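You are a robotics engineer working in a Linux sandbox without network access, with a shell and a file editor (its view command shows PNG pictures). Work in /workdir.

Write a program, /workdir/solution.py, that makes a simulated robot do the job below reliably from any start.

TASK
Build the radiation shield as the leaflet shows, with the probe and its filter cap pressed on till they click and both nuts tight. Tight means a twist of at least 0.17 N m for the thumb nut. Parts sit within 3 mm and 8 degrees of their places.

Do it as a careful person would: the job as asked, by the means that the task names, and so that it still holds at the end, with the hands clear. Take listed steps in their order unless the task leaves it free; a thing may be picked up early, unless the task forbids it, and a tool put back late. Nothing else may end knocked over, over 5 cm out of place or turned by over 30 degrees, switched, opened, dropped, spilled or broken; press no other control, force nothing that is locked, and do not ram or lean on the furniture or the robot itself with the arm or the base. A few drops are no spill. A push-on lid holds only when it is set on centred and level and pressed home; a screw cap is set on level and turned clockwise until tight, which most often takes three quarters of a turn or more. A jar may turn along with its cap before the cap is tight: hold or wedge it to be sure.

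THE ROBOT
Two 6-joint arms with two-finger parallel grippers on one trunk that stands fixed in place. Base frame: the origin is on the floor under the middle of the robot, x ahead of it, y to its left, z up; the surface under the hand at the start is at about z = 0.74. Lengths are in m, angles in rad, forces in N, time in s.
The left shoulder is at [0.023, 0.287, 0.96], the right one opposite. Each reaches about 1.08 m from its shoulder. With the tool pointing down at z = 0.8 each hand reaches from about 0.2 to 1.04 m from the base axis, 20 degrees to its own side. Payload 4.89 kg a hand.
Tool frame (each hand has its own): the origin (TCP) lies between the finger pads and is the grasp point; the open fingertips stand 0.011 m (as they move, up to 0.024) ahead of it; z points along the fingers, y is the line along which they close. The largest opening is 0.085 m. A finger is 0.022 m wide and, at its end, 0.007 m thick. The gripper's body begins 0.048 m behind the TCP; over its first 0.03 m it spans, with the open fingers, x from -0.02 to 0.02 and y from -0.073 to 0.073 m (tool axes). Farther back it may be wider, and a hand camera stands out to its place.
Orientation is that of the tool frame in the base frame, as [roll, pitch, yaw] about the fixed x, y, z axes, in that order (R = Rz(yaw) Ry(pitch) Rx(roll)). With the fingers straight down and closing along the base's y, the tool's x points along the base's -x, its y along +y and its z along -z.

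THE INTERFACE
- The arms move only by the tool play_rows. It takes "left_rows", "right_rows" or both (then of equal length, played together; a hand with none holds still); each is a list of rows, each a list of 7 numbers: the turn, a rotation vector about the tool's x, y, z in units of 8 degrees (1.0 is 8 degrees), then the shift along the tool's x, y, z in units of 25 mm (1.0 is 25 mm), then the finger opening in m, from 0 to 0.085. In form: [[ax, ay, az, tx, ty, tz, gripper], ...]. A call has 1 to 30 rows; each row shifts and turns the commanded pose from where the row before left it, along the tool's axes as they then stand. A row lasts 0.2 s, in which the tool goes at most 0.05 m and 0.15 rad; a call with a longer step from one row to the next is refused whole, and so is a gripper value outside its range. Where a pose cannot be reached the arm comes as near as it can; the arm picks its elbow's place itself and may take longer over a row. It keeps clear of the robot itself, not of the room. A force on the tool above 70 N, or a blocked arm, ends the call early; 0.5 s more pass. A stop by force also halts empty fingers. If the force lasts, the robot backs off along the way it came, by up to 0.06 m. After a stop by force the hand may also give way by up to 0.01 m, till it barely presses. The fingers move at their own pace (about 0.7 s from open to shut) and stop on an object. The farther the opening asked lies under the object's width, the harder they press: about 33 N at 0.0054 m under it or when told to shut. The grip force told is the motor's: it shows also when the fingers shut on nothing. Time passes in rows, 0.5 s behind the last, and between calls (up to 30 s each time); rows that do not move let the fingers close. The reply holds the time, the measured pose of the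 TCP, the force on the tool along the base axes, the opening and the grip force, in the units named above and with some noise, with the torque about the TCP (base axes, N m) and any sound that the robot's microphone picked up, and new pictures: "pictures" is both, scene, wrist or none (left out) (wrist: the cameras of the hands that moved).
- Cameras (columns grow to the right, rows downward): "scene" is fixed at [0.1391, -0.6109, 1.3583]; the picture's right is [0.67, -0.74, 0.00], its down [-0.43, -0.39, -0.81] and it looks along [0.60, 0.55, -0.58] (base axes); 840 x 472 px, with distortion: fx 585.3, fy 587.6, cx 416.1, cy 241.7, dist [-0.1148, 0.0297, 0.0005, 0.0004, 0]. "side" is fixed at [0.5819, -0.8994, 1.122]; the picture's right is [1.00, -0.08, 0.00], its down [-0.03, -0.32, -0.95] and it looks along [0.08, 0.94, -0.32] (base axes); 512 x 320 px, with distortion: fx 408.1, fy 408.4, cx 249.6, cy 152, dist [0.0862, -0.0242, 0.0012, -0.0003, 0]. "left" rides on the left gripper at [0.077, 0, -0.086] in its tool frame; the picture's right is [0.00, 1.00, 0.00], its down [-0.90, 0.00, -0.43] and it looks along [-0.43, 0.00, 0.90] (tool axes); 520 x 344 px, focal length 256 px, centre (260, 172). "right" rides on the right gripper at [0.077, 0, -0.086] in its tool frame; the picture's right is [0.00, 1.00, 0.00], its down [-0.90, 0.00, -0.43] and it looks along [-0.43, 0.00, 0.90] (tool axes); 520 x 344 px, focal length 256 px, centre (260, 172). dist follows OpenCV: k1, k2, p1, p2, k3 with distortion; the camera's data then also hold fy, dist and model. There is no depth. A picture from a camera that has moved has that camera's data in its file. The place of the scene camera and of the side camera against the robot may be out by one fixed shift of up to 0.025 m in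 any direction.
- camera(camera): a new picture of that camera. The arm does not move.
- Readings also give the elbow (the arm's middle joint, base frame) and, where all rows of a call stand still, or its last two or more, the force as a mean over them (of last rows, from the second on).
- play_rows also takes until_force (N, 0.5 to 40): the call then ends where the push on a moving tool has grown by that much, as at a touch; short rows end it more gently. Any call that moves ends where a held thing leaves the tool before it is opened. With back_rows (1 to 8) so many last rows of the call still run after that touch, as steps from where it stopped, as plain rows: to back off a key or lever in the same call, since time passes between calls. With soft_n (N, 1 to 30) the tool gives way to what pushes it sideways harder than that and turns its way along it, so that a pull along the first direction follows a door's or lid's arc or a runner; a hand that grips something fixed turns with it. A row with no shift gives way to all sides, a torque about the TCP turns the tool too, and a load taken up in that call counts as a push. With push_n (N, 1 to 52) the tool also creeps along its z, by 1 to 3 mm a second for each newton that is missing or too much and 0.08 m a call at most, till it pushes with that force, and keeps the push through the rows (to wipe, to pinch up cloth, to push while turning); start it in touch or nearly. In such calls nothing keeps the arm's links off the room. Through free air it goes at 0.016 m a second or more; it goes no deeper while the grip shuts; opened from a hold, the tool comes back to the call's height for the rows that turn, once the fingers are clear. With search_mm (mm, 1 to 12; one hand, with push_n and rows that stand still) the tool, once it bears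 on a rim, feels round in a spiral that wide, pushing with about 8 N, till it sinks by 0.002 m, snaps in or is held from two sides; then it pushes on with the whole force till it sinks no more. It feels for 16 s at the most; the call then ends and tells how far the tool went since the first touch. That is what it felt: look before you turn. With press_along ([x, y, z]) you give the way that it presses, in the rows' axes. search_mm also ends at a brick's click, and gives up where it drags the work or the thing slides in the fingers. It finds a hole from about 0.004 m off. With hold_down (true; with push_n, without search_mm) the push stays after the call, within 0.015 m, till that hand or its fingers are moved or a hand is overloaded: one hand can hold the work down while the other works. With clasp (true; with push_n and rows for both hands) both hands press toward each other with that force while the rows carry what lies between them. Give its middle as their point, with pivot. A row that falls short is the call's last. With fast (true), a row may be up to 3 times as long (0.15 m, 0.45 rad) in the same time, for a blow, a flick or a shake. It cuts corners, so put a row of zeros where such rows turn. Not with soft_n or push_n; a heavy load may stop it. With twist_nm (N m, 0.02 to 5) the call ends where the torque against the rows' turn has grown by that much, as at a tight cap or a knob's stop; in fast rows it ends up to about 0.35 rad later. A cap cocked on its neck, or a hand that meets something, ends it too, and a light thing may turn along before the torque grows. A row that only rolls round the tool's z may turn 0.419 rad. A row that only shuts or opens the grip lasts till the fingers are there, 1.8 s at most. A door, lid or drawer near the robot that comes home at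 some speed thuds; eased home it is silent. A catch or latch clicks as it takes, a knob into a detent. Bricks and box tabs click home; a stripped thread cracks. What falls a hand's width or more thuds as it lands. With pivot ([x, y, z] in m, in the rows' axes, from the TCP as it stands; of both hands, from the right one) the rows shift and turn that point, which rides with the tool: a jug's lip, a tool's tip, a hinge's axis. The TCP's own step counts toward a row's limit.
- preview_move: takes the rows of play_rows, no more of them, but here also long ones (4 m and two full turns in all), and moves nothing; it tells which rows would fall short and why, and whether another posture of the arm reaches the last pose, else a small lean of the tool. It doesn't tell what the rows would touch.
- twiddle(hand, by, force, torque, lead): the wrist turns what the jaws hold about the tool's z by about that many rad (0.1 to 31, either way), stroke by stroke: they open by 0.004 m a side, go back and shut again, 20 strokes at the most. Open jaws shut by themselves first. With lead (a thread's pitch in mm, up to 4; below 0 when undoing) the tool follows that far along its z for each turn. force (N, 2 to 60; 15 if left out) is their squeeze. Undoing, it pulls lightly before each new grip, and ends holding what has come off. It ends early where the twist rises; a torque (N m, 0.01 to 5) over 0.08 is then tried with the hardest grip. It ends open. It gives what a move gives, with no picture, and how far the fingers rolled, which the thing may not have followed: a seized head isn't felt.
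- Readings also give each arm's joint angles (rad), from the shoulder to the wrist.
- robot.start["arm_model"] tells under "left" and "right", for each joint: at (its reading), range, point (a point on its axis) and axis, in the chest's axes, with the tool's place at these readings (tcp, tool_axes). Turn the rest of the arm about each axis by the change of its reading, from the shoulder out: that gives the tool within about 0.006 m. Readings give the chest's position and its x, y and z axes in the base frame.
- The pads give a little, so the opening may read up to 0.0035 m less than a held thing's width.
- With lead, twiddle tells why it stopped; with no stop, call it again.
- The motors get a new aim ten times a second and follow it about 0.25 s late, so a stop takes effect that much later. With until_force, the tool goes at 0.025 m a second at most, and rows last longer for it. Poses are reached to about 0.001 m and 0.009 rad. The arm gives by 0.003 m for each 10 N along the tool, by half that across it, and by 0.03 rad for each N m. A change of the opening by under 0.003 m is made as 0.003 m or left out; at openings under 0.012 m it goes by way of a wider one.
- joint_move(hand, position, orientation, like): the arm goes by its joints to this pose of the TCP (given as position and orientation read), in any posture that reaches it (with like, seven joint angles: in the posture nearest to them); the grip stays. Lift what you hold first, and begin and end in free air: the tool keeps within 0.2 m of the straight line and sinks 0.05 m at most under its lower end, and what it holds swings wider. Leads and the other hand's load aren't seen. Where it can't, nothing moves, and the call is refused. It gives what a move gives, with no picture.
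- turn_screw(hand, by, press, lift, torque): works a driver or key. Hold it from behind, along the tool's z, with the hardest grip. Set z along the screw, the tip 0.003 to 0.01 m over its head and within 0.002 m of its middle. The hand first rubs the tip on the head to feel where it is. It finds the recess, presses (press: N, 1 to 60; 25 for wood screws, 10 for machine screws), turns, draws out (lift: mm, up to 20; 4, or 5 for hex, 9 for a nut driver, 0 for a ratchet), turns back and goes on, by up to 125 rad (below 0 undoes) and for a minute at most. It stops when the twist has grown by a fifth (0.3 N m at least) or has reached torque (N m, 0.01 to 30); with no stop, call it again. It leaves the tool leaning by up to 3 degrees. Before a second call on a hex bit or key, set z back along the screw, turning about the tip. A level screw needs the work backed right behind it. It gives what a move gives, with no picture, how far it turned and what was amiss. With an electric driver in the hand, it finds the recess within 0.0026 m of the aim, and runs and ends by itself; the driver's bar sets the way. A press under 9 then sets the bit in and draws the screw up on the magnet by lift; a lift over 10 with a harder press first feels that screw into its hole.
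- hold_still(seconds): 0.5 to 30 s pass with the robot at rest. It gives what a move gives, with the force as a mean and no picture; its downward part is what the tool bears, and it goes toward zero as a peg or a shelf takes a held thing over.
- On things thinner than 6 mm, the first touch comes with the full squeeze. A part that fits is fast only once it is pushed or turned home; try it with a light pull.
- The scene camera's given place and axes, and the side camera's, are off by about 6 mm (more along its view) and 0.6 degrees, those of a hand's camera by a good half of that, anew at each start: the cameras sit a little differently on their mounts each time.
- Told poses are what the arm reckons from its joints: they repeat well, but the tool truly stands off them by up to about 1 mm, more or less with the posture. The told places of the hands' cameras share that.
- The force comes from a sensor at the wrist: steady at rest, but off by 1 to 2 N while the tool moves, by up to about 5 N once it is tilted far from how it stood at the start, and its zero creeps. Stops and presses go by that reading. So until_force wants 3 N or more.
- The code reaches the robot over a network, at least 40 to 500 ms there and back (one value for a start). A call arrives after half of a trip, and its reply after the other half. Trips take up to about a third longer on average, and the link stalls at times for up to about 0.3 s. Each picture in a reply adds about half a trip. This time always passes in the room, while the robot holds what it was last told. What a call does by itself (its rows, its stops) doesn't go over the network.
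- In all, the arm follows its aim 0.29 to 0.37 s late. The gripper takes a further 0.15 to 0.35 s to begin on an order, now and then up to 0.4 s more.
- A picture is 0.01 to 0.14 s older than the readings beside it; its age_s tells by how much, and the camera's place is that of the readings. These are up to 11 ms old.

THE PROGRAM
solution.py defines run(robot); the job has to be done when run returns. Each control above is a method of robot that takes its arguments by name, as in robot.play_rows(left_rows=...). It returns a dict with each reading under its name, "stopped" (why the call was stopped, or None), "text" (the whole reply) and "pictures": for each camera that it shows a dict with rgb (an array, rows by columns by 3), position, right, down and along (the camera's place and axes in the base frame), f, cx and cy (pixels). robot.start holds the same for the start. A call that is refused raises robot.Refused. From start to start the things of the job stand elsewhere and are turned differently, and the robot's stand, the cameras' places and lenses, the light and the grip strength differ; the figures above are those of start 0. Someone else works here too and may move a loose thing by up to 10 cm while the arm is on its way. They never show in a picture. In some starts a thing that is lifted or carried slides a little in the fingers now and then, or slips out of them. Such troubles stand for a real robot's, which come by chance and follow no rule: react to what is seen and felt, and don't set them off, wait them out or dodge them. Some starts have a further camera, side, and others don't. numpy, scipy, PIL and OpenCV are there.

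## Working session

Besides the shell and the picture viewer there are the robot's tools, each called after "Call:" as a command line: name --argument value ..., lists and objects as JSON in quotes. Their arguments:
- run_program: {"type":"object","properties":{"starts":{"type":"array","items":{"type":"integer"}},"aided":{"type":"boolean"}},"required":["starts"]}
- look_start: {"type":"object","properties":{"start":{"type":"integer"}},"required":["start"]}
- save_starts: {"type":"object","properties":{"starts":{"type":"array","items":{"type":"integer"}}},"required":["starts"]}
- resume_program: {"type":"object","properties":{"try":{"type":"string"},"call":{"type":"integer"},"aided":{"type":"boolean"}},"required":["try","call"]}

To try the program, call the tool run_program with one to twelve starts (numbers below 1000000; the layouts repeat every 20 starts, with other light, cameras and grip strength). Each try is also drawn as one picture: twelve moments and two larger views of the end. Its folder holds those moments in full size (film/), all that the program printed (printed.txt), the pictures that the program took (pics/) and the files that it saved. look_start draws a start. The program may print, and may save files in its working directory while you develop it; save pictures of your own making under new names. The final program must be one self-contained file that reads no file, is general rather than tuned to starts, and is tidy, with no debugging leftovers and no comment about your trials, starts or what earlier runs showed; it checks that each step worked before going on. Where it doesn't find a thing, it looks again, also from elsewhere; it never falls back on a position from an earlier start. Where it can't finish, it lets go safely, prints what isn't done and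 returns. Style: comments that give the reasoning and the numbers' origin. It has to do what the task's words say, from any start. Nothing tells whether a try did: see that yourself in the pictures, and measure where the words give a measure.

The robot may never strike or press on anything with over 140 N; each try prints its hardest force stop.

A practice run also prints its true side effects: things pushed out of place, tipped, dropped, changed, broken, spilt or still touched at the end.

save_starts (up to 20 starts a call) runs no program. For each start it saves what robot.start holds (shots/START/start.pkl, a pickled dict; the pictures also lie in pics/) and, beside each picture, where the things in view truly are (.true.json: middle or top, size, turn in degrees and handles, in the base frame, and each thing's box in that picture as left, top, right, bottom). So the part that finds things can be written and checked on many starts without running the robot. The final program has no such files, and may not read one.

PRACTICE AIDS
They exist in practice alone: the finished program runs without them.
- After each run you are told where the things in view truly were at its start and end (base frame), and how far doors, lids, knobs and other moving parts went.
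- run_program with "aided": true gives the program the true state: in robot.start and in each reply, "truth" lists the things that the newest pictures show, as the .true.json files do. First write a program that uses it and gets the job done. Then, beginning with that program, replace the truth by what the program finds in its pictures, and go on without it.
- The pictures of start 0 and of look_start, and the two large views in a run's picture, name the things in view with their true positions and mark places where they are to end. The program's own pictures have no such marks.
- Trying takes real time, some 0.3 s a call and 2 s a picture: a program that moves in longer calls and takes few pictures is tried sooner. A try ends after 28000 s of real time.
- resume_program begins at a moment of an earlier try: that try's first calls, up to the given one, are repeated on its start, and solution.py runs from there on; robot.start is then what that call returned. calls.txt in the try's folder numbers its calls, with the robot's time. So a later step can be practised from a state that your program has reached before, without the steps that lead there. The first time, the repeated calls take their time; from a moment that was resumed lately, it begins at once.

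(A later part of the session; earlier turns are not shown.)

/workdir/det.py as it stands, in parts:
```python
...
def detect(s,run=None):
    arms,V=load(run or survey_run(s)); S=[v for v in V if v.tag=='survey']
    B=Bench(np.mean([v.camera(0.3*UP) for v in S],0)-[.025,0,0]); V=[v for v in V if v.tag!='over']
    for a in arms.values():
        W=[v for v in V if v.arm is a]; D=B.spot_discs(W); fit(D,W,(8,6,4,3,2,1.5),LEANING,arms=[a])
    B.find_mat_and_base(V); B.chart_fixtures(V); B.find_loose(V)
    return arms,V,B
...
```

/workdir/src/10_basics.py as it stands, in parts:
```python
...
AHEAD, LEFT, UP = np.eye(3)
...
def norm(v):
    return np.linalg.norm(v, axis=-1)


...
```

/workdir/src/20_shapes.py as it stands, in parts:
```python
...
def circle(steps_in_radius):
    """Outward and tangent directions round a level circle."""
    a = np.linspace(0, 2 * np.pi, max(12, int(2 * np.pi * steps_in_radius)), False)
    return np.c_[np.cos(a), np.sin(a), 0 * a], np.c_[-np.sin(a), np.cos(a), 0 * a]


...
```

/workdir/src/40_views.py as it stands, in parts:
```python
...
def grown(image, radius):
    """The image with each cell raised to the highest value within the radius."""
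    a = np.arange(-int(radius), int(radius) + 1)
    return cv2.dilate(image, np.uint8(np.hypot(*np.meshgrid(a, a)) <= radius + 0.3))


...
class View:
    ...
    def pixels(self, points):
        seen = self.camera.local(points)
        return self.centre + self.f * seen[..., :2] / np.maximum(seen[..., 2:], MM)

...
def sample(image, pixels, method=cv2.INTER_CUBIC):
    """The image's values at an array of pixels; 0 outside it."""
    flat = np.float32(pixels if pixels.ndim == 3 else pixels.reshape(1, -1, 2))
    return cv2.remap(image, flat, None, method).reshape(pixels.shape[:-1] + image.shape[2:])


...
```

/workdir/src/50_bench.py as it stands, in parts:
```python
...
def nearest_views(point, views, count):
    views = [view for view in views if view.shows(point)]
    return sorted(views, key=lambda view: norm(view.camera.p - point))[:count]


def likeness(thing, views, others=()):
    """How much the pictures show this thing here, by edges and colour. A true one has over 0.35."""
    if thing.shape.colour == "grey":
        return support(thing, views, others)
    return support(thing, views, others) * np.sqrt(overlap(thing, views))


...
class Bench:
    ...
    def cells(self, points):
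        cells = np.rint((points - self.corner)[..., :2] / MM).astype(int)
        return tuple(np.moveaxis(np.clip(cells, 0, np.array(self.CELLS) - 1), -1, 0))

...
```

```bash
cd /workdir && cat src/30_arm.py src/40_views.py
```

```text
# ---------------------------------------------------------------------------------------------
# The arms and their cameras
# ---------------------------------------------------------------------------------------------

class Trouble(Exception):
    """A step did not work out."""


WIDEST = 0.085

# The hand camera's told place on the tool. Its axes are the picture's right, down and along.
TOLD_MOUNT = Pose((0.077, 0, -0.086),
                  turn(-np.arcsin(0.4302) * LEFT) @ turn(90 * DEG * UP))


def fingertip(opening):
    """How far the fingertips stand ahead of the TCP: they swing on links of 57.5 mm."""
    return np.sqrt(0.0575 ** 2 - (opening / 2 - 0.0055) ** 2) - 0.033


def tool_axes(facing, tilt=0.0):
    """Fingers down with the camera looking toward facing; tilt swings the fingers that way too."""
    return turn(facing * UP) @ turn((np.pi - tilt) * LEFT)


class Arm:
    """One arm: its kinematics, its moves and its last readings."""

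    # Link lengths, from robot.start["arm_model"].
    UPPER, FORE, OFFSET, WRIST, HAND = 0.425, 0.392, 0.134, 0.1, 0.242

    def __init__(self, robot, side):
        self.robot, self.side = robot, side
        self.inward = 1 if side == "right" else -1
        self.shoulder = np.array([0.06, -0.42 * self.inward, 0.96])
        self.mount = TOLD_MOUNT
        self.reply = robot.start
        self.aim = self.pose
        self.opening = min(self.width, WIDEST)

    def reading(self, name):
        return np.array(self.reply[f"{self.side}_{name}"])

    @property
    def pose(self):
        axes = Rotation.from_euler("xyz", self.reading("orientation")).as_matrix()
        return Pose(self.reading("position"), axes)

    @property
    def width(self):
        return float(self.reading("width"))

    def wrist(self, p, z):
        """For a TCP and tool axis: the wrist's link, and its joints from the hand inward."""
        centre = p - self.HAND * z
        way = centre - self.shoulder
        swivel = bearing(way) - self.inward * np.arcsin(min(1, self.OFFSET / norm(way[:2])))
        across = heading(swivel + np.pi / 2)
        link = unit(cross(z, across))
        knuckle = centre - self.WRIST * link
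        return link, np.array([centre, knuckle, knuckle - self.inward * self.OFFSET * across])

    def roll(self, pose):
        """The last joint's angle; at 0 the camera is on the side of the arm's own base."""
        link = self.wrist(pose.p, pose.z)[0]
        return np.arctan2(link @ pose.R[:, 1], -link @ pose.R[:, 0])

    def rolled(self, p, z, roll):
        x = turn(roll * z) @ -self.wrist(p, z)[0]
        return Pose(p, np.c_[x, cross(z, x), z])

    def reaches(self, pose):
        """A quick test with some room to the joints' ends; preview has the last word."""
        _, (_, knuckle, forearm_end) = self.wrist(pose.p, pose.z)
        over_trunk = min(knuckle[0], forearm_end[0]) < 0.2 and knuckle[2] < 0.87
        wrist_straight = abs(unit(knuckle - forearm_end) @ pose.z) > 0.92
        return (0.17 < norm(forearm_end - self.shoulder) < self.UPPER + self.FORE - 0.012
                and abs(self.roll(pose)) < 2.95 and not over_trunk and not wrist_straight)

    def path(self, start, end, step=0.045, bend=0.14):
        """One pose a row. The roll goes the way that the last joint allows, not the short one."""
        rolls = self.roll(start), self.roll(end)
        lean = turn_vector(swing(start.z, end.z))
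        count = int(norm(end.p - start.p) / step) + 1
        while True:
            poses = [self.rolled(start.p + t * (end.p - start.p), turn(t * lean) @ start.z,
                                 np.interp(t, (0, 1), rolls))
                     for t in np.linspace(0, 1, count + 1)]
            most = max(norm(turn_vector(a.R.T @ b.R)) for a, b in zip(poses, poses[1:]))
            if most <= bend:
                return poses[1:]
            if count > 150:
                raise Trouble("the wrist would have to flip")
            count = int(count * most / bend) + 1

    def rows(self, poses):
        steps = [a.inverse() @ b for a, b in zip([self.aim] + poses, poses)]
        rows = [[*turn_vector(s.R) / (8 * DEG), *s.p / 0.025, self.opening] for s in steps]
        return {f"{self.side}_rows": np.array(rows).tolist()}

    def previews(self, poses):
        """Whether the robot itself finds all these poses in reach, one after the other."""
        return "would fall short" not in self.robot.preview_move(**self.rows(poses))["text"]

    def play(self, poses, pictures=None, **options):
        """Runs the poses as rows and tells why they were stopped, if they were."""
        for first in range(0, len(poses), 30):
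            batch = poses[first:first + 30]
            if pictures and first + 30 >= len(poses):
                options["pictures"] = pictures
            self.reply = self.robot.play_rows(**self.rows(batch), **options)
            stopped, short = self.reply["stopped"], "out of reach" in self.reply["text"]
            # Rows are relative to a commanded pose that is never told. The arm lands about 0.5 mm
            # beside it, so readings only nudge its estimate, unless the robot has set it anew.
            anew = stopped or short or {"push_n", "soft_n"} & set(options)
            gain, pose = 1.0 if anew else 0.4, self.pose
            self.aim = Pose(batch[-1].p + gain * (pose.p - batch[-1].p),
                            turn(gain * turn_vector(pose.R @ batch[-1].R.T)) @ batch[-1].R)
            if short:
                raise Trouble("a pose was out of reach")
            if stopped:
                return stopped
        return None

    def move(self, pose, step=0.045, rest=0, **options):
        return self.play(self.path(self.aim, pose, step) + [pose] * rest, **options)

    def set_opening(self, opening):
        self.opening = float(np.clip(opening, 0, WIDEST))
        self.play([self.aim])

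    def looking_at(self, point, distance, axes):
        """The tool pose with these axes that has the point in the middle of the picture."""
        return Pose(point - axes @ self.mount(distance * UP), axes)
# ---------------------------------------------------------------------------------------------
# Pictures
# ---------------------------------------------------------------------------------------------

def grown(image, radius):
    """The image with each cell raised to the highest value within the radius."""
    a = np.arange(-int(radius), int(radius) + 1)
    return cv2.dilate(image, np.uint8(np.hypot(*np.meshgrid(a, a)) <= radius + 0.3))


def gripper_boxes(opening):
    """Boxes (low corner, high corner) round the fingers, their links and the palm, in tool axes."""
    y, z = opening / 2 / MM, fingertip(opening) / MM
    half = [((-11, y, z - 38), (11, y + 7.5, z)),
            ((-8, y, z - 40), (8, y + 14, z - 6)),
            ((-15, y + 4, z - 62), (15, y + 30, z - 40)),
            ((-20, 0, -100), (20, y / 4 + 65, -48))]
    mirrored = [((a[0], -b[1], a[2]), (b[0], -a[1], b[2])) for a, b in half]
    return np.array(half + mirrored) * MM


def colour_classes(tones):
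    """Masks for the colours of the kit. The mat in the same picture cancels the colour cast."""
    like_mat = tones[(tones[..., 1] > 0.08) & (abs(tones[..., 2]) < 0.2)]
    mat = np.median(like_mat, axis=0) if len(like_mat) > 3000 else (4.98, 0.13, 0.03)
    light, green, warm = np.moveaxis(tones - mat, 2, 0)
    neutral = (green < -0.06) & (abs(warm) < 0.22)
    masks = {"green": (green >= -0.06) & (abs(warm) < 0.22), "brass": warm > 0.27,
             "blue": warm < -0.22, "dark": neutral & (light < 0.03), "grey": neutral}
    return {name: np.uint8(mask) for name, mask in masks.items()}


class View:
    """A hand camera's picture with the pose it was taken from."""

    def __init__(self, arm):
        picture = arm.reply["pictures"][arm.side]
        # The camera's axes are told more finely than the tool's orientation.
        axes = turn(turn_vector(np.c_[picture["right"], picture["down"], picture["along"]]))
        self.arm, self.width = arm, arm.width
        self.tool = Pose(arm.pose.p, axes @ TOLD_MOUNT.R.T)
        self.rgb, self.f = picture["rgb"], picture["f"]
        self.centre = np.array([picture["cx"], picture["cy"]]) - 0.5
        # Logarithms make contrasts independent of the exposure. The channels are lightness, and
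        # two hues that shadows leave alone: green against purple, and red against blue.
        logs = np.log(cv2.GaussianBlur(np.float32(self.rgb), (0, 0), 0.7) + 40)
        self.tones = logs @ np.float32([[1 / 3, -0.5, 1], [1 / 3, 1, 0], [1 / 3, -0.5, -1]])
        self.colours = colour_classes(self.tones)
        self.place_camera()

    def place_camera(self):
        """Takes up the arm's camera mount, and marks the pixels that the gripper leaves free."""
        self.camera = self.tool @ self.arm.mount
        self.free = np.pad(np.ones(np.array(self.rgb.shape[:2]) - 6, np.uint8), 3)
        for box in gripper_boxes(self.width):
            corners = self.pixels(self.tool(list(itertools.product(*box.T))))
            cv2.fillConvexPoly(self.free, cv2.convexHull(np.int32(corners.round())), 0)

    def pixels(self, points):
        seen = self.camera.local(points)
        return self.centre + self.f * seen[..., :2] / np.maximum(seen[..., 2:], MM)

    def rays(self, pixels):
        return unit(np.c_[(pixels - self.centre) / self.f, np.ones(len(pixels))] @ self.camera.R.T)

    def shows(self, points):
        return sample(self.free, self.pixels(points), cv2.INTER_NEAREST) > 0

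    def match(self, thing, reach, others):
        """Looks across each of the thing's edges, reach pixels each way, for the picture's edge.

        Returns the edge points, how their pixels follow a shift, their misses and their trust.
        """
        eye = self.camera.p
        distance = norm(thing.middle - eye)
        points, tangents = thing.shape.edges(thing.pose.local(eye), 1.5 * distance / self.f)
        points, tangents = thing.pose(points), tangents @ thing.pose.R.T
        seen = self.shows(points)
        for other in others:
            aside = norm(cross(other.middle - eye, thing.middle - eye)) / distance
            if other is not thing and aside < thing.shape.bulk + other.shape.bulk:
                seen &= ~other.shape.hides(other.pose.local(points), other.pose.local(eye))
        pixels = self.pixels(points)
        normals = unit(self.pixels(points + 0.1 * MM * tangents) - pixels) @ [[0, 1], [-1, 0]]
        steps = np.arange(-reach - 1, reach + 1.01, 0.5)
        profile = sample(self.tones, pixels[:, None] + steps[:, None] * normals[:, None])
        slope = norm((profile[:, 2:] - profile[:, :-2]) * TONE_WEIGHTS)
        before, peak, after = slope[:, :-2], slope[:, 1:-1], slope[:, 2:]
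        peak = peak * ((peak >= before) & (peak > after))
        best = np.arange(len(points)), (peak * np.exp(-(steps[2:-2] / reach) ** 2)).argmax(1)
        before, peak, after = before[best], peak[best], after[best]
        miss = steps[2 + best[1]] + np.clip(
            0.25 * (after - before) / np.maximum(2 * peak - before - after, 1e-6), -0.25, 0.25)
        depth = self.camera.local(points)[:, 2:]
        follow = np.c_[self.f * normals, -((pixels - self.centre) * normals).sum(1)] / depth
        trust = np.clip((peak - 0.015) / 0.06, 0, 1)
        return points[seen], follow[seen] @ self.camera.R.T, miss[seen], trust[seen]


TONE_WEIGHTS = np.float32([1, 1.5, 0.7])


def sample(image, pixels, method=cv2.INTER_CUBIC):
    """The image's values at an array of pixels; 0 outside it."""
    flat = np.float32(pixels if pixels.ndim == 3 else pixels.reshape(1, -1, 2))
    return cv2.remap(image, flat, None, method).reshape(pixels.shape[:-1] + image.shape[2:])


# How far a fit may take a pose from its first guess: shifts along, then turns about x, y and z.
def leeway(*mm_then_degrees):
    return np.array(mm_then_degrees) * np.repeat([MM, DEG], 3)


RESTING = leeway(10, 10, 0.4, 0.3, 0.3, 30)
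LEANING = leeway(10, 10, 3, 8, 8, 30)
MOUNTED = leeway(4, 4, 4, 0.5, 0.5, 0.5)


def in_range(thing, views):
    return [v for v in views if norm(thing.middle - v.camera.p) < 0.4 and v.shows(thing.middle)]


def fit(things, views, reaches, leeways=RESTING, others=(), arms=()):
    """Moves the things, and the camera mounts of arms, till their edges lie on the pictures'.

    There is one Gauss-Newton step for each reach; edges that miss by much count little.
    """
    leeways = np.vstack([np.broadcast_to(leeways, (len(things), 6))] + [MOUNTED] * len(arms))
    stiffness, moved = leeways.ravel() ** -2.0, np.zeros(leeways.size)
    for reach in reaches:
        normal, pull = np.diag(stiffness), -stiffness * moved
        for i, thing in enumerate(things):
            for view in in_range(thing, views):
                points, follow, miss, trust = view.match(thing, reach, others)
                rates, slots = [follow, np.cross(points - thing.middle, follow)], [i]
                if view.arm in arms:
                    rates += [-follow @ view.tool.R,
                              -np.cross(points - view.camera.p, follow) @ view.tool.R]
                    slots += [len(things) + arms.index(view.arm)]
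                rates, slots = np.hstack(rates), (6 * np.c_[slots] + np.arange(6)).ravel()
                weighted = rates.T * trust / (1 + (3 * miss / reach) ** 2)
                normal[np.ix_(slots, slots)] += weighted @ rates
                pull[slots] += weighted @ miss
        step = np.linalg.solve(normal, pull)
        moved += step
        steps = step.reshape(-1, 2, 3)
        for thing, (shift, spin) in zip(things, steps):
            thing.pose = thing.pose.turned(turn(spin), thing.middle).shifted(shift)
        for arm, (shift, spin) in zip(arms, steps[len(things):]):
            arm.mount = Pose(arm.mount.p + shift, turn(spin) @ arm.mount.R)
        for view in views if arms else ():
            view.place_camera()


def support(thing, views, others=()):
    """The share of the thing's edges that the pictures bear out, from 0 to 1."""
    matches = [view.match(thing, 1.5, others)[2:] for view in in_range(thing, views)]
    miss, trust = np.hstack(matches + [np.zeros((2, 3))])
    return np.mean(trust * np.exp(-(miss / 0.7) ** 2))


def overlap(thing, views):
    """How well the thing's outline covers the patch of its colour, from 0 to 1."""
    common, either = 0, 1
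    for view in in_range(thing, views):
        span = int(view.f * thing.shape.bulk / view.camera.local(thing.middle)[2]) + 4
        window = np.round(view.pixels(thing.middle)) + np.mgrid[-span:span, -span:span].T
        eye = thing.pose.local(view.camera.p)
        inside = thing.shape.hides(eye + view.rays(window.reshape(-1, 2)) @ thing.pose.R, eye)
        inside = np.uint8(inside.reshape(2 * span, 2 * span))
        free, coloured = (sample(mask, window, cv2.INTER_NEAREST)
                          for mask in (view.free, view.colours[thing.shape.colour]))
        common += (free & inside & coloured).sum()
        either += (free & (inside | coloured & grown(inside, 4))).sum()
    return common / either
```

```bash
cd /workdir && cat src/50_bench.py; cat off.py det.py dev/log.py dev/survey1.py
```

```text
# ---------------------------------------------------------------------------------------------
# Finding the things on the bench
# ---------------------------------------------------------------------------------------------

# The table's height is given; the mat and the base plate on it are 10 mm thick each.
TABLE, MAT, BASE_TOP = 0.74, 0.75, 0.76
BASE_HALF = 72 * MM                       # the base plate with the rails round it

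# The angles between its axis and the vertical at which each small thing can come to rest.
RESTING_LEANS = {SPACER: (0, 90), PROBE: (0, 90), CAP: (0, 90, 180), NUT: (0, 60, 90, 180),
                 RING: (0,)}


def peaks(image, least, apart):
    """The cells of an image's local maxima, the highest first."""
    found = []
    cells = np.argwhere((image > least) & (image == grown(image, 2)))
    for cell in sorted(cells, key=lambda c: -image[tuple(c)]):
        if all(norm(cell - other) > apart for other in found):
            found.append(cell)
    return found


def blurred(image, sigma):
    return cv2.GaussianBlur(np.float32(image), (0, 0), sigma)


def nearest_views(point, views, count):
    views = [view for view in views if view.shows(point)]
    return sorted(views, key=lambda view: norm(view.camera.p - point))[:count]


def likeness(thing, views, others=()):
    """How much the pictures show this thing here, by edges and colour. A true one has over 0.35."""
    if thing.shape.colour == "grey":
        return support(thing, views, others)
    return support(thing, views, others) * np.sqrt(overlap(thing, views))


def turn_to_holes(disc, views):
    """Spins a plate or the roof till its rod holes lie on the two darkest spots at their radius."""
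    spins = [Pose(R=turn(a * UP)) for a in np.arange(-90, 90, 3) * DEG]
    holes = np.array([(disc.pose @ spin)(disc.shape.rims[:, :3]) for spin in spins])
    darkness = np.zeros(len(spins))
    for view in in_range(disc, views):
        light = sample(view.tones, view.pixels(holes))[..., 0]
        darkness += ((np.median(light) - light) * view.shows(holes)).sum(1)
    disc.pose = disc.pose @ spins[darkness.argmax()]


def triangulated_features(views):
    """Points in space from the features that pairs of pictures share."""
    sift, seen, points = cv2.SIFT_create(contrastThreshold=0.025), [], [np.zeros((0, 3))]
    for view in views:
        keys, looks = sift.detectAndCompute(cv2.cvtColor(view.rgb, cv2.COLOR_RGB2GRAY), view.free)
        if len(keys) > 2:
            seen.append((view.camera.p, view.rays(cv2.KeyPoint_convert(keys)), looks))
    for (a, a_rays, a_looks), (b, b_rays, b_looks) in itertools.combinations(seen, 2):
        pairs = [(m.queryIdx, m.trainIdx) for m, n in cv2.BFMatcher().knnMatch(a_looks, b_looks, 2)
                 if m.distance < 0.7 * n.distance]
        i, j = np.array(pairs, int).reshape(-1, 2).T
        across = np.cross(a_rays[i], b_rays[j])
        depth = (np.cross(b - a, b_rays[j]) * across).sum(1) / (norm(across) ** 2 + 1e-12)
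        meet = (abs(unit(across) @ (b - a)) < 1.5 * MM) & (norm(across) > 0.15) & (depth > 0.1)
        points.append((a + depth[:, None] * a_rays[i])[meet])
    return np.vstack(points)


class Bench:
    """What is known of the bench. Maps of it are seen from above, in cells of 1 mm."""

    CELLS = (1000, 1400)

    def __init__(self, centre):
        self.mat, self.mat_half = Pose([*centre[:2], MAT]), np.zeros(2)
        self.corner = self.mat.p - np.array([*self.CELLS, 0]) * MM / 2
        self.grid = np.float32(self.place(np.dstack(np.indices(self.CELLS))))
        self.fixed = np.full(self.CELLS, TABLE, np.float32)    # heights of all that stays put
        self.base = None
        self.loose, self.built = [], []

    @property
    def things(self):
        return [self.base] + self.built + self.loose

    def place(self, cells):
        return self.corner + np.asarray(cells) @ np.eye(2, 3) * MM

    def cells(self, points):
        cells = np.rint((points - self.corner)[..., :2] / MM).astype(int)
        return tuple(np.moveaxis(np.clip(cells, 0, np.array(self.CELLS) - 1), -1, 0))

    def within(self, pose, half):
        return (abs(pose.local(self.grid)[..., :2]) < half).all(2)

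    def mosaic(self, views, height):
        """The mean of the pictures' colour masks and lightness, cast on a level plane.

        Only what truly is at that height falls on the same cells from every side.
        """
        names = [*views[0].colours, "light"]
        total = np.zeros((*self.CELLS, len(names) + 1), np.float32)
        for view in views:
            rows, columns = self.cells(view.camera.p + np.array([[-0.28], [0.28]]))
            window = np.s_[rows[0]:rows[1], columns[0]:columns[1]]
            points = self.grid[window] + (height - MAT) * UP
            layers = np.dstack([*view.colours.values(), view.tones[..., 0], view.free])
            steep = np.clip(1 - (norm((points - view.camera.p)[..., :2]) / 0.28) ** 4, 0, 1)
            total[window] += steep[..., None] * sample(
                layers * view.free[..., None], view.pixels(points), cv2.INTER_LINEAR)
        return dict(zip(names, np.moveaxis(total / (total[..., -1:] + 1e-3), 2, 0)))

    def spot_discs(self, views):
        """Rough places of the plates and the roof: rings of edges that all face one centre."""
        down, across = np.gradient(blurred(self.mosaic(views, MAT + 5 * MM)["light"], 2.5))
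        slope = down + 1j * across
        facing = slope ** 2 / (abs(slope) ** 2 + 0.004 ** 2)
        offset = np.add.outer(np.arange(-62, 63), 1j * np.arange(-62, 63))
        ring = np.exp(2j * np.angle(offset) - ((abs(offset) - PLATE.radius / MM) / 3) ** 2)
        response = sum(cv2.filter2D(part(facing), -1, part(ring) / abs(ring).sum())
                       for part in (np.real, np.imag))
        return [Thing(PLATE, Pose(self.place(cell))) for cell in peaks(response, 0.55, 60)]

    def find_mat_and_base(self, views):
        maps = self.mosaic(views, MAT)
        _, patches, stats, _ = cv2.connectedComponentsWithStats(np.uint8(maps["green"] > 0.8))
        green = patches == 1 + stats[1:, cv2.CC_STAT_AREA].argmax()
        box = self.place(cv2.boxPoints(cv2.minAreaRect(np.argwhere(blurred(green, 4) > 0.5))))
        self.mat = Pose(box.mean(0), turn(wrap(bearing(box[1] - box[0]), np.pi / 2) * UP))
        self.mat_half = self.mat.local(box).max(0)[:2] + MM
        # The base hides the widest patch of the mat, and its socket is the dark spot in that.
        hidden = np.uint8(self.within(self.mat, self.mat_half) & ~green)
        depth = cv2.distanceTransform(hidden, cv2.DIST_L2, 5)
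        middle = np.where(depth > depth.max() - 12, blurred(maps["light"], 7), np.inf)
        socket = self.place(np.unravel_index(middle.argmin(), self.CELLS)) + (BASE_TOP - MAT) * UP
        guesses = [Thing(BASE, Pose(socket, self.mat.R @ turn(a * UP))) for a in (0, np.pi / 2)]
        fit(guesses, views, (4, 3, 2, 1.5))
        self.base = max(guesses, key=lambda guess: support(guess, views))

    def chart_fixtures(self, views):
        """Maps the heights of the mat, the base plate, the leaflet and any bulky clutter."""
        self.fixed[self.within(self.mat, self.mat_half)] = MAT
        self.fixed[self.within(self.base.pose, BASE_HALF)] = BASE_TOP + MM
        # A wide warm patch beside or behind the mat is no part of the kit, but a rag or the like.
        clutter = blurred(self.mosaic(views, MAT + 0.02)["brass"], 20) > 0.45
        self.fixed[clutter & (self.mat.local(self.grid)[..., 0] > -0.1)] = TABLE + 0.08
        # The leaflet leans behind the mat: it is the plane through most of the raised features.
        points = triangulated_features(views)
        points = points[(points[:, 2] > MAT + 0.02) & (self.mat.local(points)[:, 0] > 0.14)]
        if len(points) < 30:
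            raise Trouble("the leaflet was not found")
        trios = np.random.default_rng(0).choice(points, (400, 3))
        on_plane = [abs((points - a) @ unit(cross(b - a, c - a))) < 3 * MM for a, b, c in trios
                    if norm(cross(b - a, c - a)) > 1e-3]
        points = points[max(on_plane, key=np.sum)]
        *slope, offset = np.linalg.lstsq(np.c_[points[:, 1:], np.ones(len(points))], points[:, 0],
                                         rcond=None)[0]
        height = (self.grid[..., 0] - slope[0] * self.grid[..., 1] - offset) / slope[1]
        along = unit([slope[0], 1, 0])
        ends = np.percentile(points @ along, (0.5, 99.5)) + (-0.05, 0.05)
        leaflet = (self.grid @ along > ends[0]) & (self.grid @ along < ends[1])
        self.fixed[leaflet] = np.clip(height, self.fixed, TABLE + 0.32)[leaflet]

    def resting_guesses(self, shape, point):
        """Every way the shape may rest there, on each level that is within 4 mm."""
        levels = np.unique(self.fixed[self.cells(point + 4 * MM * circle(1)[0])])[:2]
        for level, lean in itertools.product(levels, RESTING_LEANS[shape]):
            spins = range(0, 180 if shape is SPACER else 360, 30) if lean % 180 else [0]
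            for spin in spins:
                guess = Thing(shape, Pose(R=turn(spin * DEG * UP) @ turn(lean * DEG * LEFT)))
                lowest = guess.pose(shape.skin(3 * MM))[:, 2].min()
                guess.pose.p[:] = *(point - guess.middle)[:2], level - lowest
                yield guess

    def identify(self, point, shapes, views):
        """The shape and pose that best explain what the pictures show at the point, if any do."""
        views, others = nearest_views(point, views, 4), self.things
        guesses = [guess for shape in shapes for guess in self.resting_guesses(shape, point)]
        for keep, reaches in ((5, (4, 3)), (1, (2, 1.5, 1.5))):
            fit(guesses, views, reaches, others=others)
            guesses = sorted(guesses, key=lambda guess: -likeness(guess, views, others))[:keep]
        # It may also lean on the mat's edge or on a neighbour, but that has to show clearly.
        resting, leaning = guesses[0], Thing(guesses[0].shape, guesses[0].pose)
        fit([leaning], views, (3, 2, 2, 1.5), LEANING, others)
        scores = likeness(resting, views, others), likeness(leaning, views, others) - 0.06
        return (resting, leaning)[np.argmax(scores)] if max(scores) > 0.3 else None

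    def identify_disc(self, rough, views):
        guesses = [Thing(shape, rough.pose) for shape in (PLATE, ROOF)]
        fit(guesses, views, (8, 6, 4, 3, 2), LEANING)
        for guess in guesses:
            turn_to_holes(guess, views)
        fit(guesses, views, (2, 1.5), LEANING)
        best = max(guesses, key=lambda guess: support(guess, views))
        return best if support(best, views) > 0.3 else None

    def heights(self, things):
        """The map of the fixtures with these things on it."""
        heights = self.fixed.copy()
        for thing in things:
            points = thing.pose(thing.shape.skin(0.7 * MM))
            np.maximum.at(heights, self.cells(points), np.float32(points[:, 2]))
        return heights

    def find_loose(self, views):
        """Lists the loose things anew, the plainest to see first."""
        self.loose = []
        for rough in self.spot_discs(views):
            if norm(rough.pose.p - self.base.pose.p) > 0.03:
                self.loose += filter(None, [self.identify_disc(rough, views)])
        # 2 mm over the mat cuts through every small thing, on the mat or on the table beside it.
        maps = self.mosaic(views, MAT + 2 * MM)
        for colour, shapes in (("blue", [PROBE]), ("brass", [CAP, NUT]), ("dark", [SPACER, RING]),
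                               ("grey", [RING])):
            spots = blurred(maps[colour], 3.5) - blurred(maps[colour], 16)
            spots *= self.within(self.mat, self.mat_half + (0 if colour == "grey" else 0.2))
            for cell in peaks(spots * (self.fixed < BASE_TOP + 5 * MM), 0.3, 9):
                point = self.place(cell)
                if not any(self.covers(thing, point) for thing in self.things):
                    self.loose += filter(None, [self.identify(point, shapes, views)])

    @staticmethod
    def covers(thing, point):
        return norm((thing.pose(thing.shape.skin(3 * MM)) - point)[:, :2]).min() < (
            4.5 * MM if thing.shape not in (RING, BASE) else 7 * MM)
# offline helpers: load the sources and replay logged pictures as Views
import os; os.environ['OMP_NUM_THREADS']='1'
import glob,pickle,json,time,sys
for _f in sorted(glob.glob('/workdir/src/*.py')): exec(compile(open(_f).read(),_f,'exec'))
np.set_printoptions(precision=2,suppress=True,linewidth=190)
def readlog(run):
    f=open(run+'/log.pkl','rb'); out=[]
    while True:
        try: out.append(pickle.load(f))
        except Exception: return out
class Fake: pass
def load(run):
    L=readlog(run); r=Fake(); r.start=L[0][2]; arms={h:Arm(r,h) for h in('left','right')}; V=[]
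    for i,(n,kw,rep,t) in enumerate(L):
        if n=='play_rows' and kw.get('pictures'):
            a=arms['left' if 'left_rows' in kw else 'right']; a.reply=rep; v=View(a); v.tag=L[i+1][2][0] if i+1<len(L) and L[i+1][0]=='note' else ''; v.i=i; v.reply=rep; V.append(v)
    return arms,V
def survey_run(s): return 'runs/%s_start%d'%('010' if s<10 else '011',s)
def truth(s):
    T={}
    for f in glob.glob(f'shots/{s%20}/pics/*.true.json'):
        for t in json.load(open(f))['things']: T[(t['name'],*t['centre'])]=t
    return list(T.values())
def montage(ims,cols,out='v/a.png'):
    h=max(i.shape[0] for i in ims);w=max(i.shape[1] for i in ims)
    ims=[cv2.copyMakeBorder(np.uint8(np.clip(i,0,255)),0,h-i.shape[0]+2,0,w-i.shape[1]+2,0) for i in ims]
    while len(ims)%cols: ims.append(ims[0]*0)
    cv2.imwrite(out,np.vstack([np.hstack(ims[i:i+cols]) for i in range(0,len(ims),cols)])[...,::-1])
exec(open('off.py').read())
NM={'rod spacer':SPACER,'louvre plate':PLATE,'shield roof':ROOF,'air probe':PROBE}
def detect(s,run=None):
    arms,V=load(run or survey_run(s)); S=[v for v in V if v.tag=='survey']
    B=Bench(np.mean([v.camera(0.3*UP) for v in S],0)-[.025,0,0]); V=[v for v in V if v.tag!='over']
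    for a in arms.values():
        W=[v for v in V if v.arm is a]; D=B.spot_discs(W); fit(D,W,(8,6,4,3,2,1.5),LEANING,arms=[a])
    B.find_mat_and_base(V); B.chart_fixtures(V); B.find_loose(V)
    return arms,V,B
if __name__=='__main__':
  for s in map(int,sys.argv[1:]):
    t0=time.time(); arms,V,B=detect(s)
    n=[sum(t.shape is k for t in B.loose) for k in (SPACER,PLATE,ROOF,PROBE,CAP,NUT,RING)]
    err=[min([norm(t.middle-x['centre']) for t in B.loose if t.shape is NM[x['name']]]+[1])/MM for x in truth(s) if x['name'] in NM]
    lk=[(round(float(likeness(t,nearest_views(t.middle,V,4),B.things)),2),t.shape.name[:6]) for t in B.loose]
    print(s,'%.0fs'%(time.time()-t0),n,'OK' if n==[10,4,1,1,1,2,1] else 'BAD','err %.1f'%max(err),'base',B.base.pose.p/MM,'%.1f'%(bearing(B.base.pose.R[:,0])/DEG),'mat',(B.mat.p-B.base.pose.p)[:2]/MM,B.mat_half/MM,sorted(lk)[:2],[(t.shape.name[:3],int(angle_between(t.pose.z,UP)/DEG+.5)) for t in B.loose if angle_between(t.pose.z,UP)>2*DEG],flush=True)
import pickle as _pk, time as _time, traceback as _tb
np.set_printoptions(precision=4,suppress=True,linewidth=200)
class Logged:
    def __init__(s,robot):
        s._r=robot; s._f=open('log.pkl','wb'); s._t=_time.time(); _pk.dump(('start',{},robot.start,0),s._f)
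    def __getattr__(s,n):
        a=getattr(s._r,n)
        if n in('start','Refused'): return a
        def f(**kw):
            r=a(**kw); _pk.dump((n,kw,r,_time.time()-s._t),s._f); s._f.flush(); return r
        return f
    def note(s,*a): _pk.dump(('note',{},a,_time.time()-s._t),s._f); s._f.flush()
def run(robot):
    robot=Logged(robot); t0=_time.time(); print('begin',t0%10000)
    L,R=Arm(robot,'left'),Arm(robot,'right'); P=[]
    for a in (L,R):
        a.move(Pose([0.36,-0.22*a.inward-0.04,1.12],tool_axes(0)),rest=2,pictures='wrist'); robot.note('over')
        p=a.reply['pictures'][a.side]; im=cv2.GaussianBlur(p['rgb'].astype(float),(0,0),1.5)+5
        g=np.log(im[...,1])-np.log(np.maximum(im[...,0],im[...,2])); v,u=np.nonzero(cv2.erode(((g>0.02)&(im[...,1]**2>1.25*im[...,0]*im[...,2])).astype(np.uint8),np.ones((7,7))))
        c=a.pose@a.mount; d=np.c_[(u-259.5)/256.5,(v-171.5)/256.5,np.ones(len(u))]@c.R.T; P.append(c.p+d*((0.75-c.p[2])/d[:,2:]))
    lo,hi=np.percentile(np.vstack(P),[0.3,99.7],axis=0); mid=(lo+hi)/2; print(lo,hi)
    base=mid+[0.04,0,0.05]
    L.move(Pose([0.36,0.4,1.05],tool_axes(0)))
    for a in (R,L):
        s=-a.inward
        for dx,dy,yaw in ((-.06,.1,0),(-.06,.24,-40),(-.06,.38,40),(-.06,.36,-40),(.11,.36,-40),(.11,.38,40),(.11,.24,-40),(.11,.1,0)):
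            try: a.move(a.looking_at(mid+[dx,s*dy,0],0.30,tool_axes(s*yaw*DEG)),rest=2,pictures='wrist'); robot.note('survey')
            except Trouble as e: print(e,dx,dy)
        for yaw,tilt in ((-70,0),(-30,15),(0,0),(30,15),(70,0)):
            p=a.looking_at(base,0.23,tool_axes(s*yaw*DEG,tilt*DEG))
            if a.reaches(p): a.move(p,rest=2,pictures='wrist'); robot.note('base')
            else: print('no reach',a.side,yaw)
        a.move(Pose([0.36,0.45*s,1.05],tool_axes(0)))
    print('end',_time.time()-t0,L.reply['time'])
```

```bash
cd /workdir && cat > dbg1.py <<'E'
exec(open('det.py').read().split("if __name__")[0])
import cProfile,pstats
def rgbmosaic(B,V,h=MAT):
    tot=np.zeros((*B.CELLS,4),np.float32)
    for v in V:
        pts=B.grid+(h-MAT)*UP
        w=np.clip(1-(norm((pts-v.camera.p)[...,:2])/0.28)**2,0,1)**4
        tot+=w[...,None]*sample(np.float32(np.dstack([v.rgb,v.free])*v.free[...,None]),v.pixels(pts),cv2.INTER_LINEAR)
    return np.uint8(np.clip(tot[...,:3]/(tot[...,3:]+1e-6),0,255)).copy()
if __name__=='__main__':
    s=int(sys.argv[1]); pr=cProfile.Profile(); pr.enable(); arms,V,B=detect(s); pr.disable(); pstats.Stats(pr).sort_stats('cumtime').print_stats(18)
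    im=rgbmosaic(B,V)
    for t in B.loose:
        r,c=B.cells(t.middle); l=likeness(t,nearest_views(t.middle,V,4),B.things)
        cv2.circle(im,(int(c),int(r)),12,(255,0,0),1); cv2.putText(im,'%s %.2f'%(t.shape.name[:3],l),(int(c)+10,int(r)),0,0.45,(255,0,0),1)
    im[(grown(B.fixed,1)-B.fixed)>0.004]=(0,0,255)
    cv2.imwrite('v/a.png',im[150:850,100:1300,::-1])
E
python dbg1.py 0 | cut -c1-150
```

```text
         32418996 function calls (32417567 primitive calls) in 43.254 seconds

   Ordered by: cumulative time
   List reduced from 371 to 18 due to restriction <18>

   ncalls  tottime  percall  cumtime  percall filename:lineno(function)
        1    0.002    0.002   43.254   43.254 <string>:3(detect)
        1    0.009    0.009   37.875   37.875 /workdir/src/50_bench.py:205(find_loose)
      128    0.006    0.000   33.526    0.262 /workdir/src/50_bench.py:175(identify)
    20469    2.452    0.000   29.397    0.001 /workdir/src/40_views.py:69(match)
      397    0.459    0.001   22.996    0.058 /workdir/src/40_views.py:123(fit)
    20469    0.355    0.000   20.544    0.001 /workdir/src/20_shapes.py:88(edges)
   209833    3.989    0.000   15.024    0.000 /workdir/src/20_shapes.py:18(edges)
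     3955    0.015    0.000   13.309    0.003 /workdir/src/50_bench.py:33(likeness)
    46218    0.026    0.000   12.409    0.000 {built-in method builtins.sorted}
     3699    0.003    0.000   12.380    0.003 /workdir/src/50_bench.py:181(<lambda>)
     3972    0.052    0.000    9.043    0.002 /workdir/src/40_views.py:155(support)
    27262    0.071    0.000    7.911    0.000 /workdir/src/20_shapes.py:98(hides)
    28182    5.087    0.000    7.639    0.000 /workdir/src/20_shapes.py:44(hides)
   121033    0.990    0.000    5.969    0.000 /workdir/src/20_shapes.py:66(circle)
   728532    0.494    0.000    5.584    0.000 /workdir/src/10_basics.py:17(norm)
     3784    0.172    0.000    4.664    0.001 /workdir/src/40_views.py:162(overlap)
```

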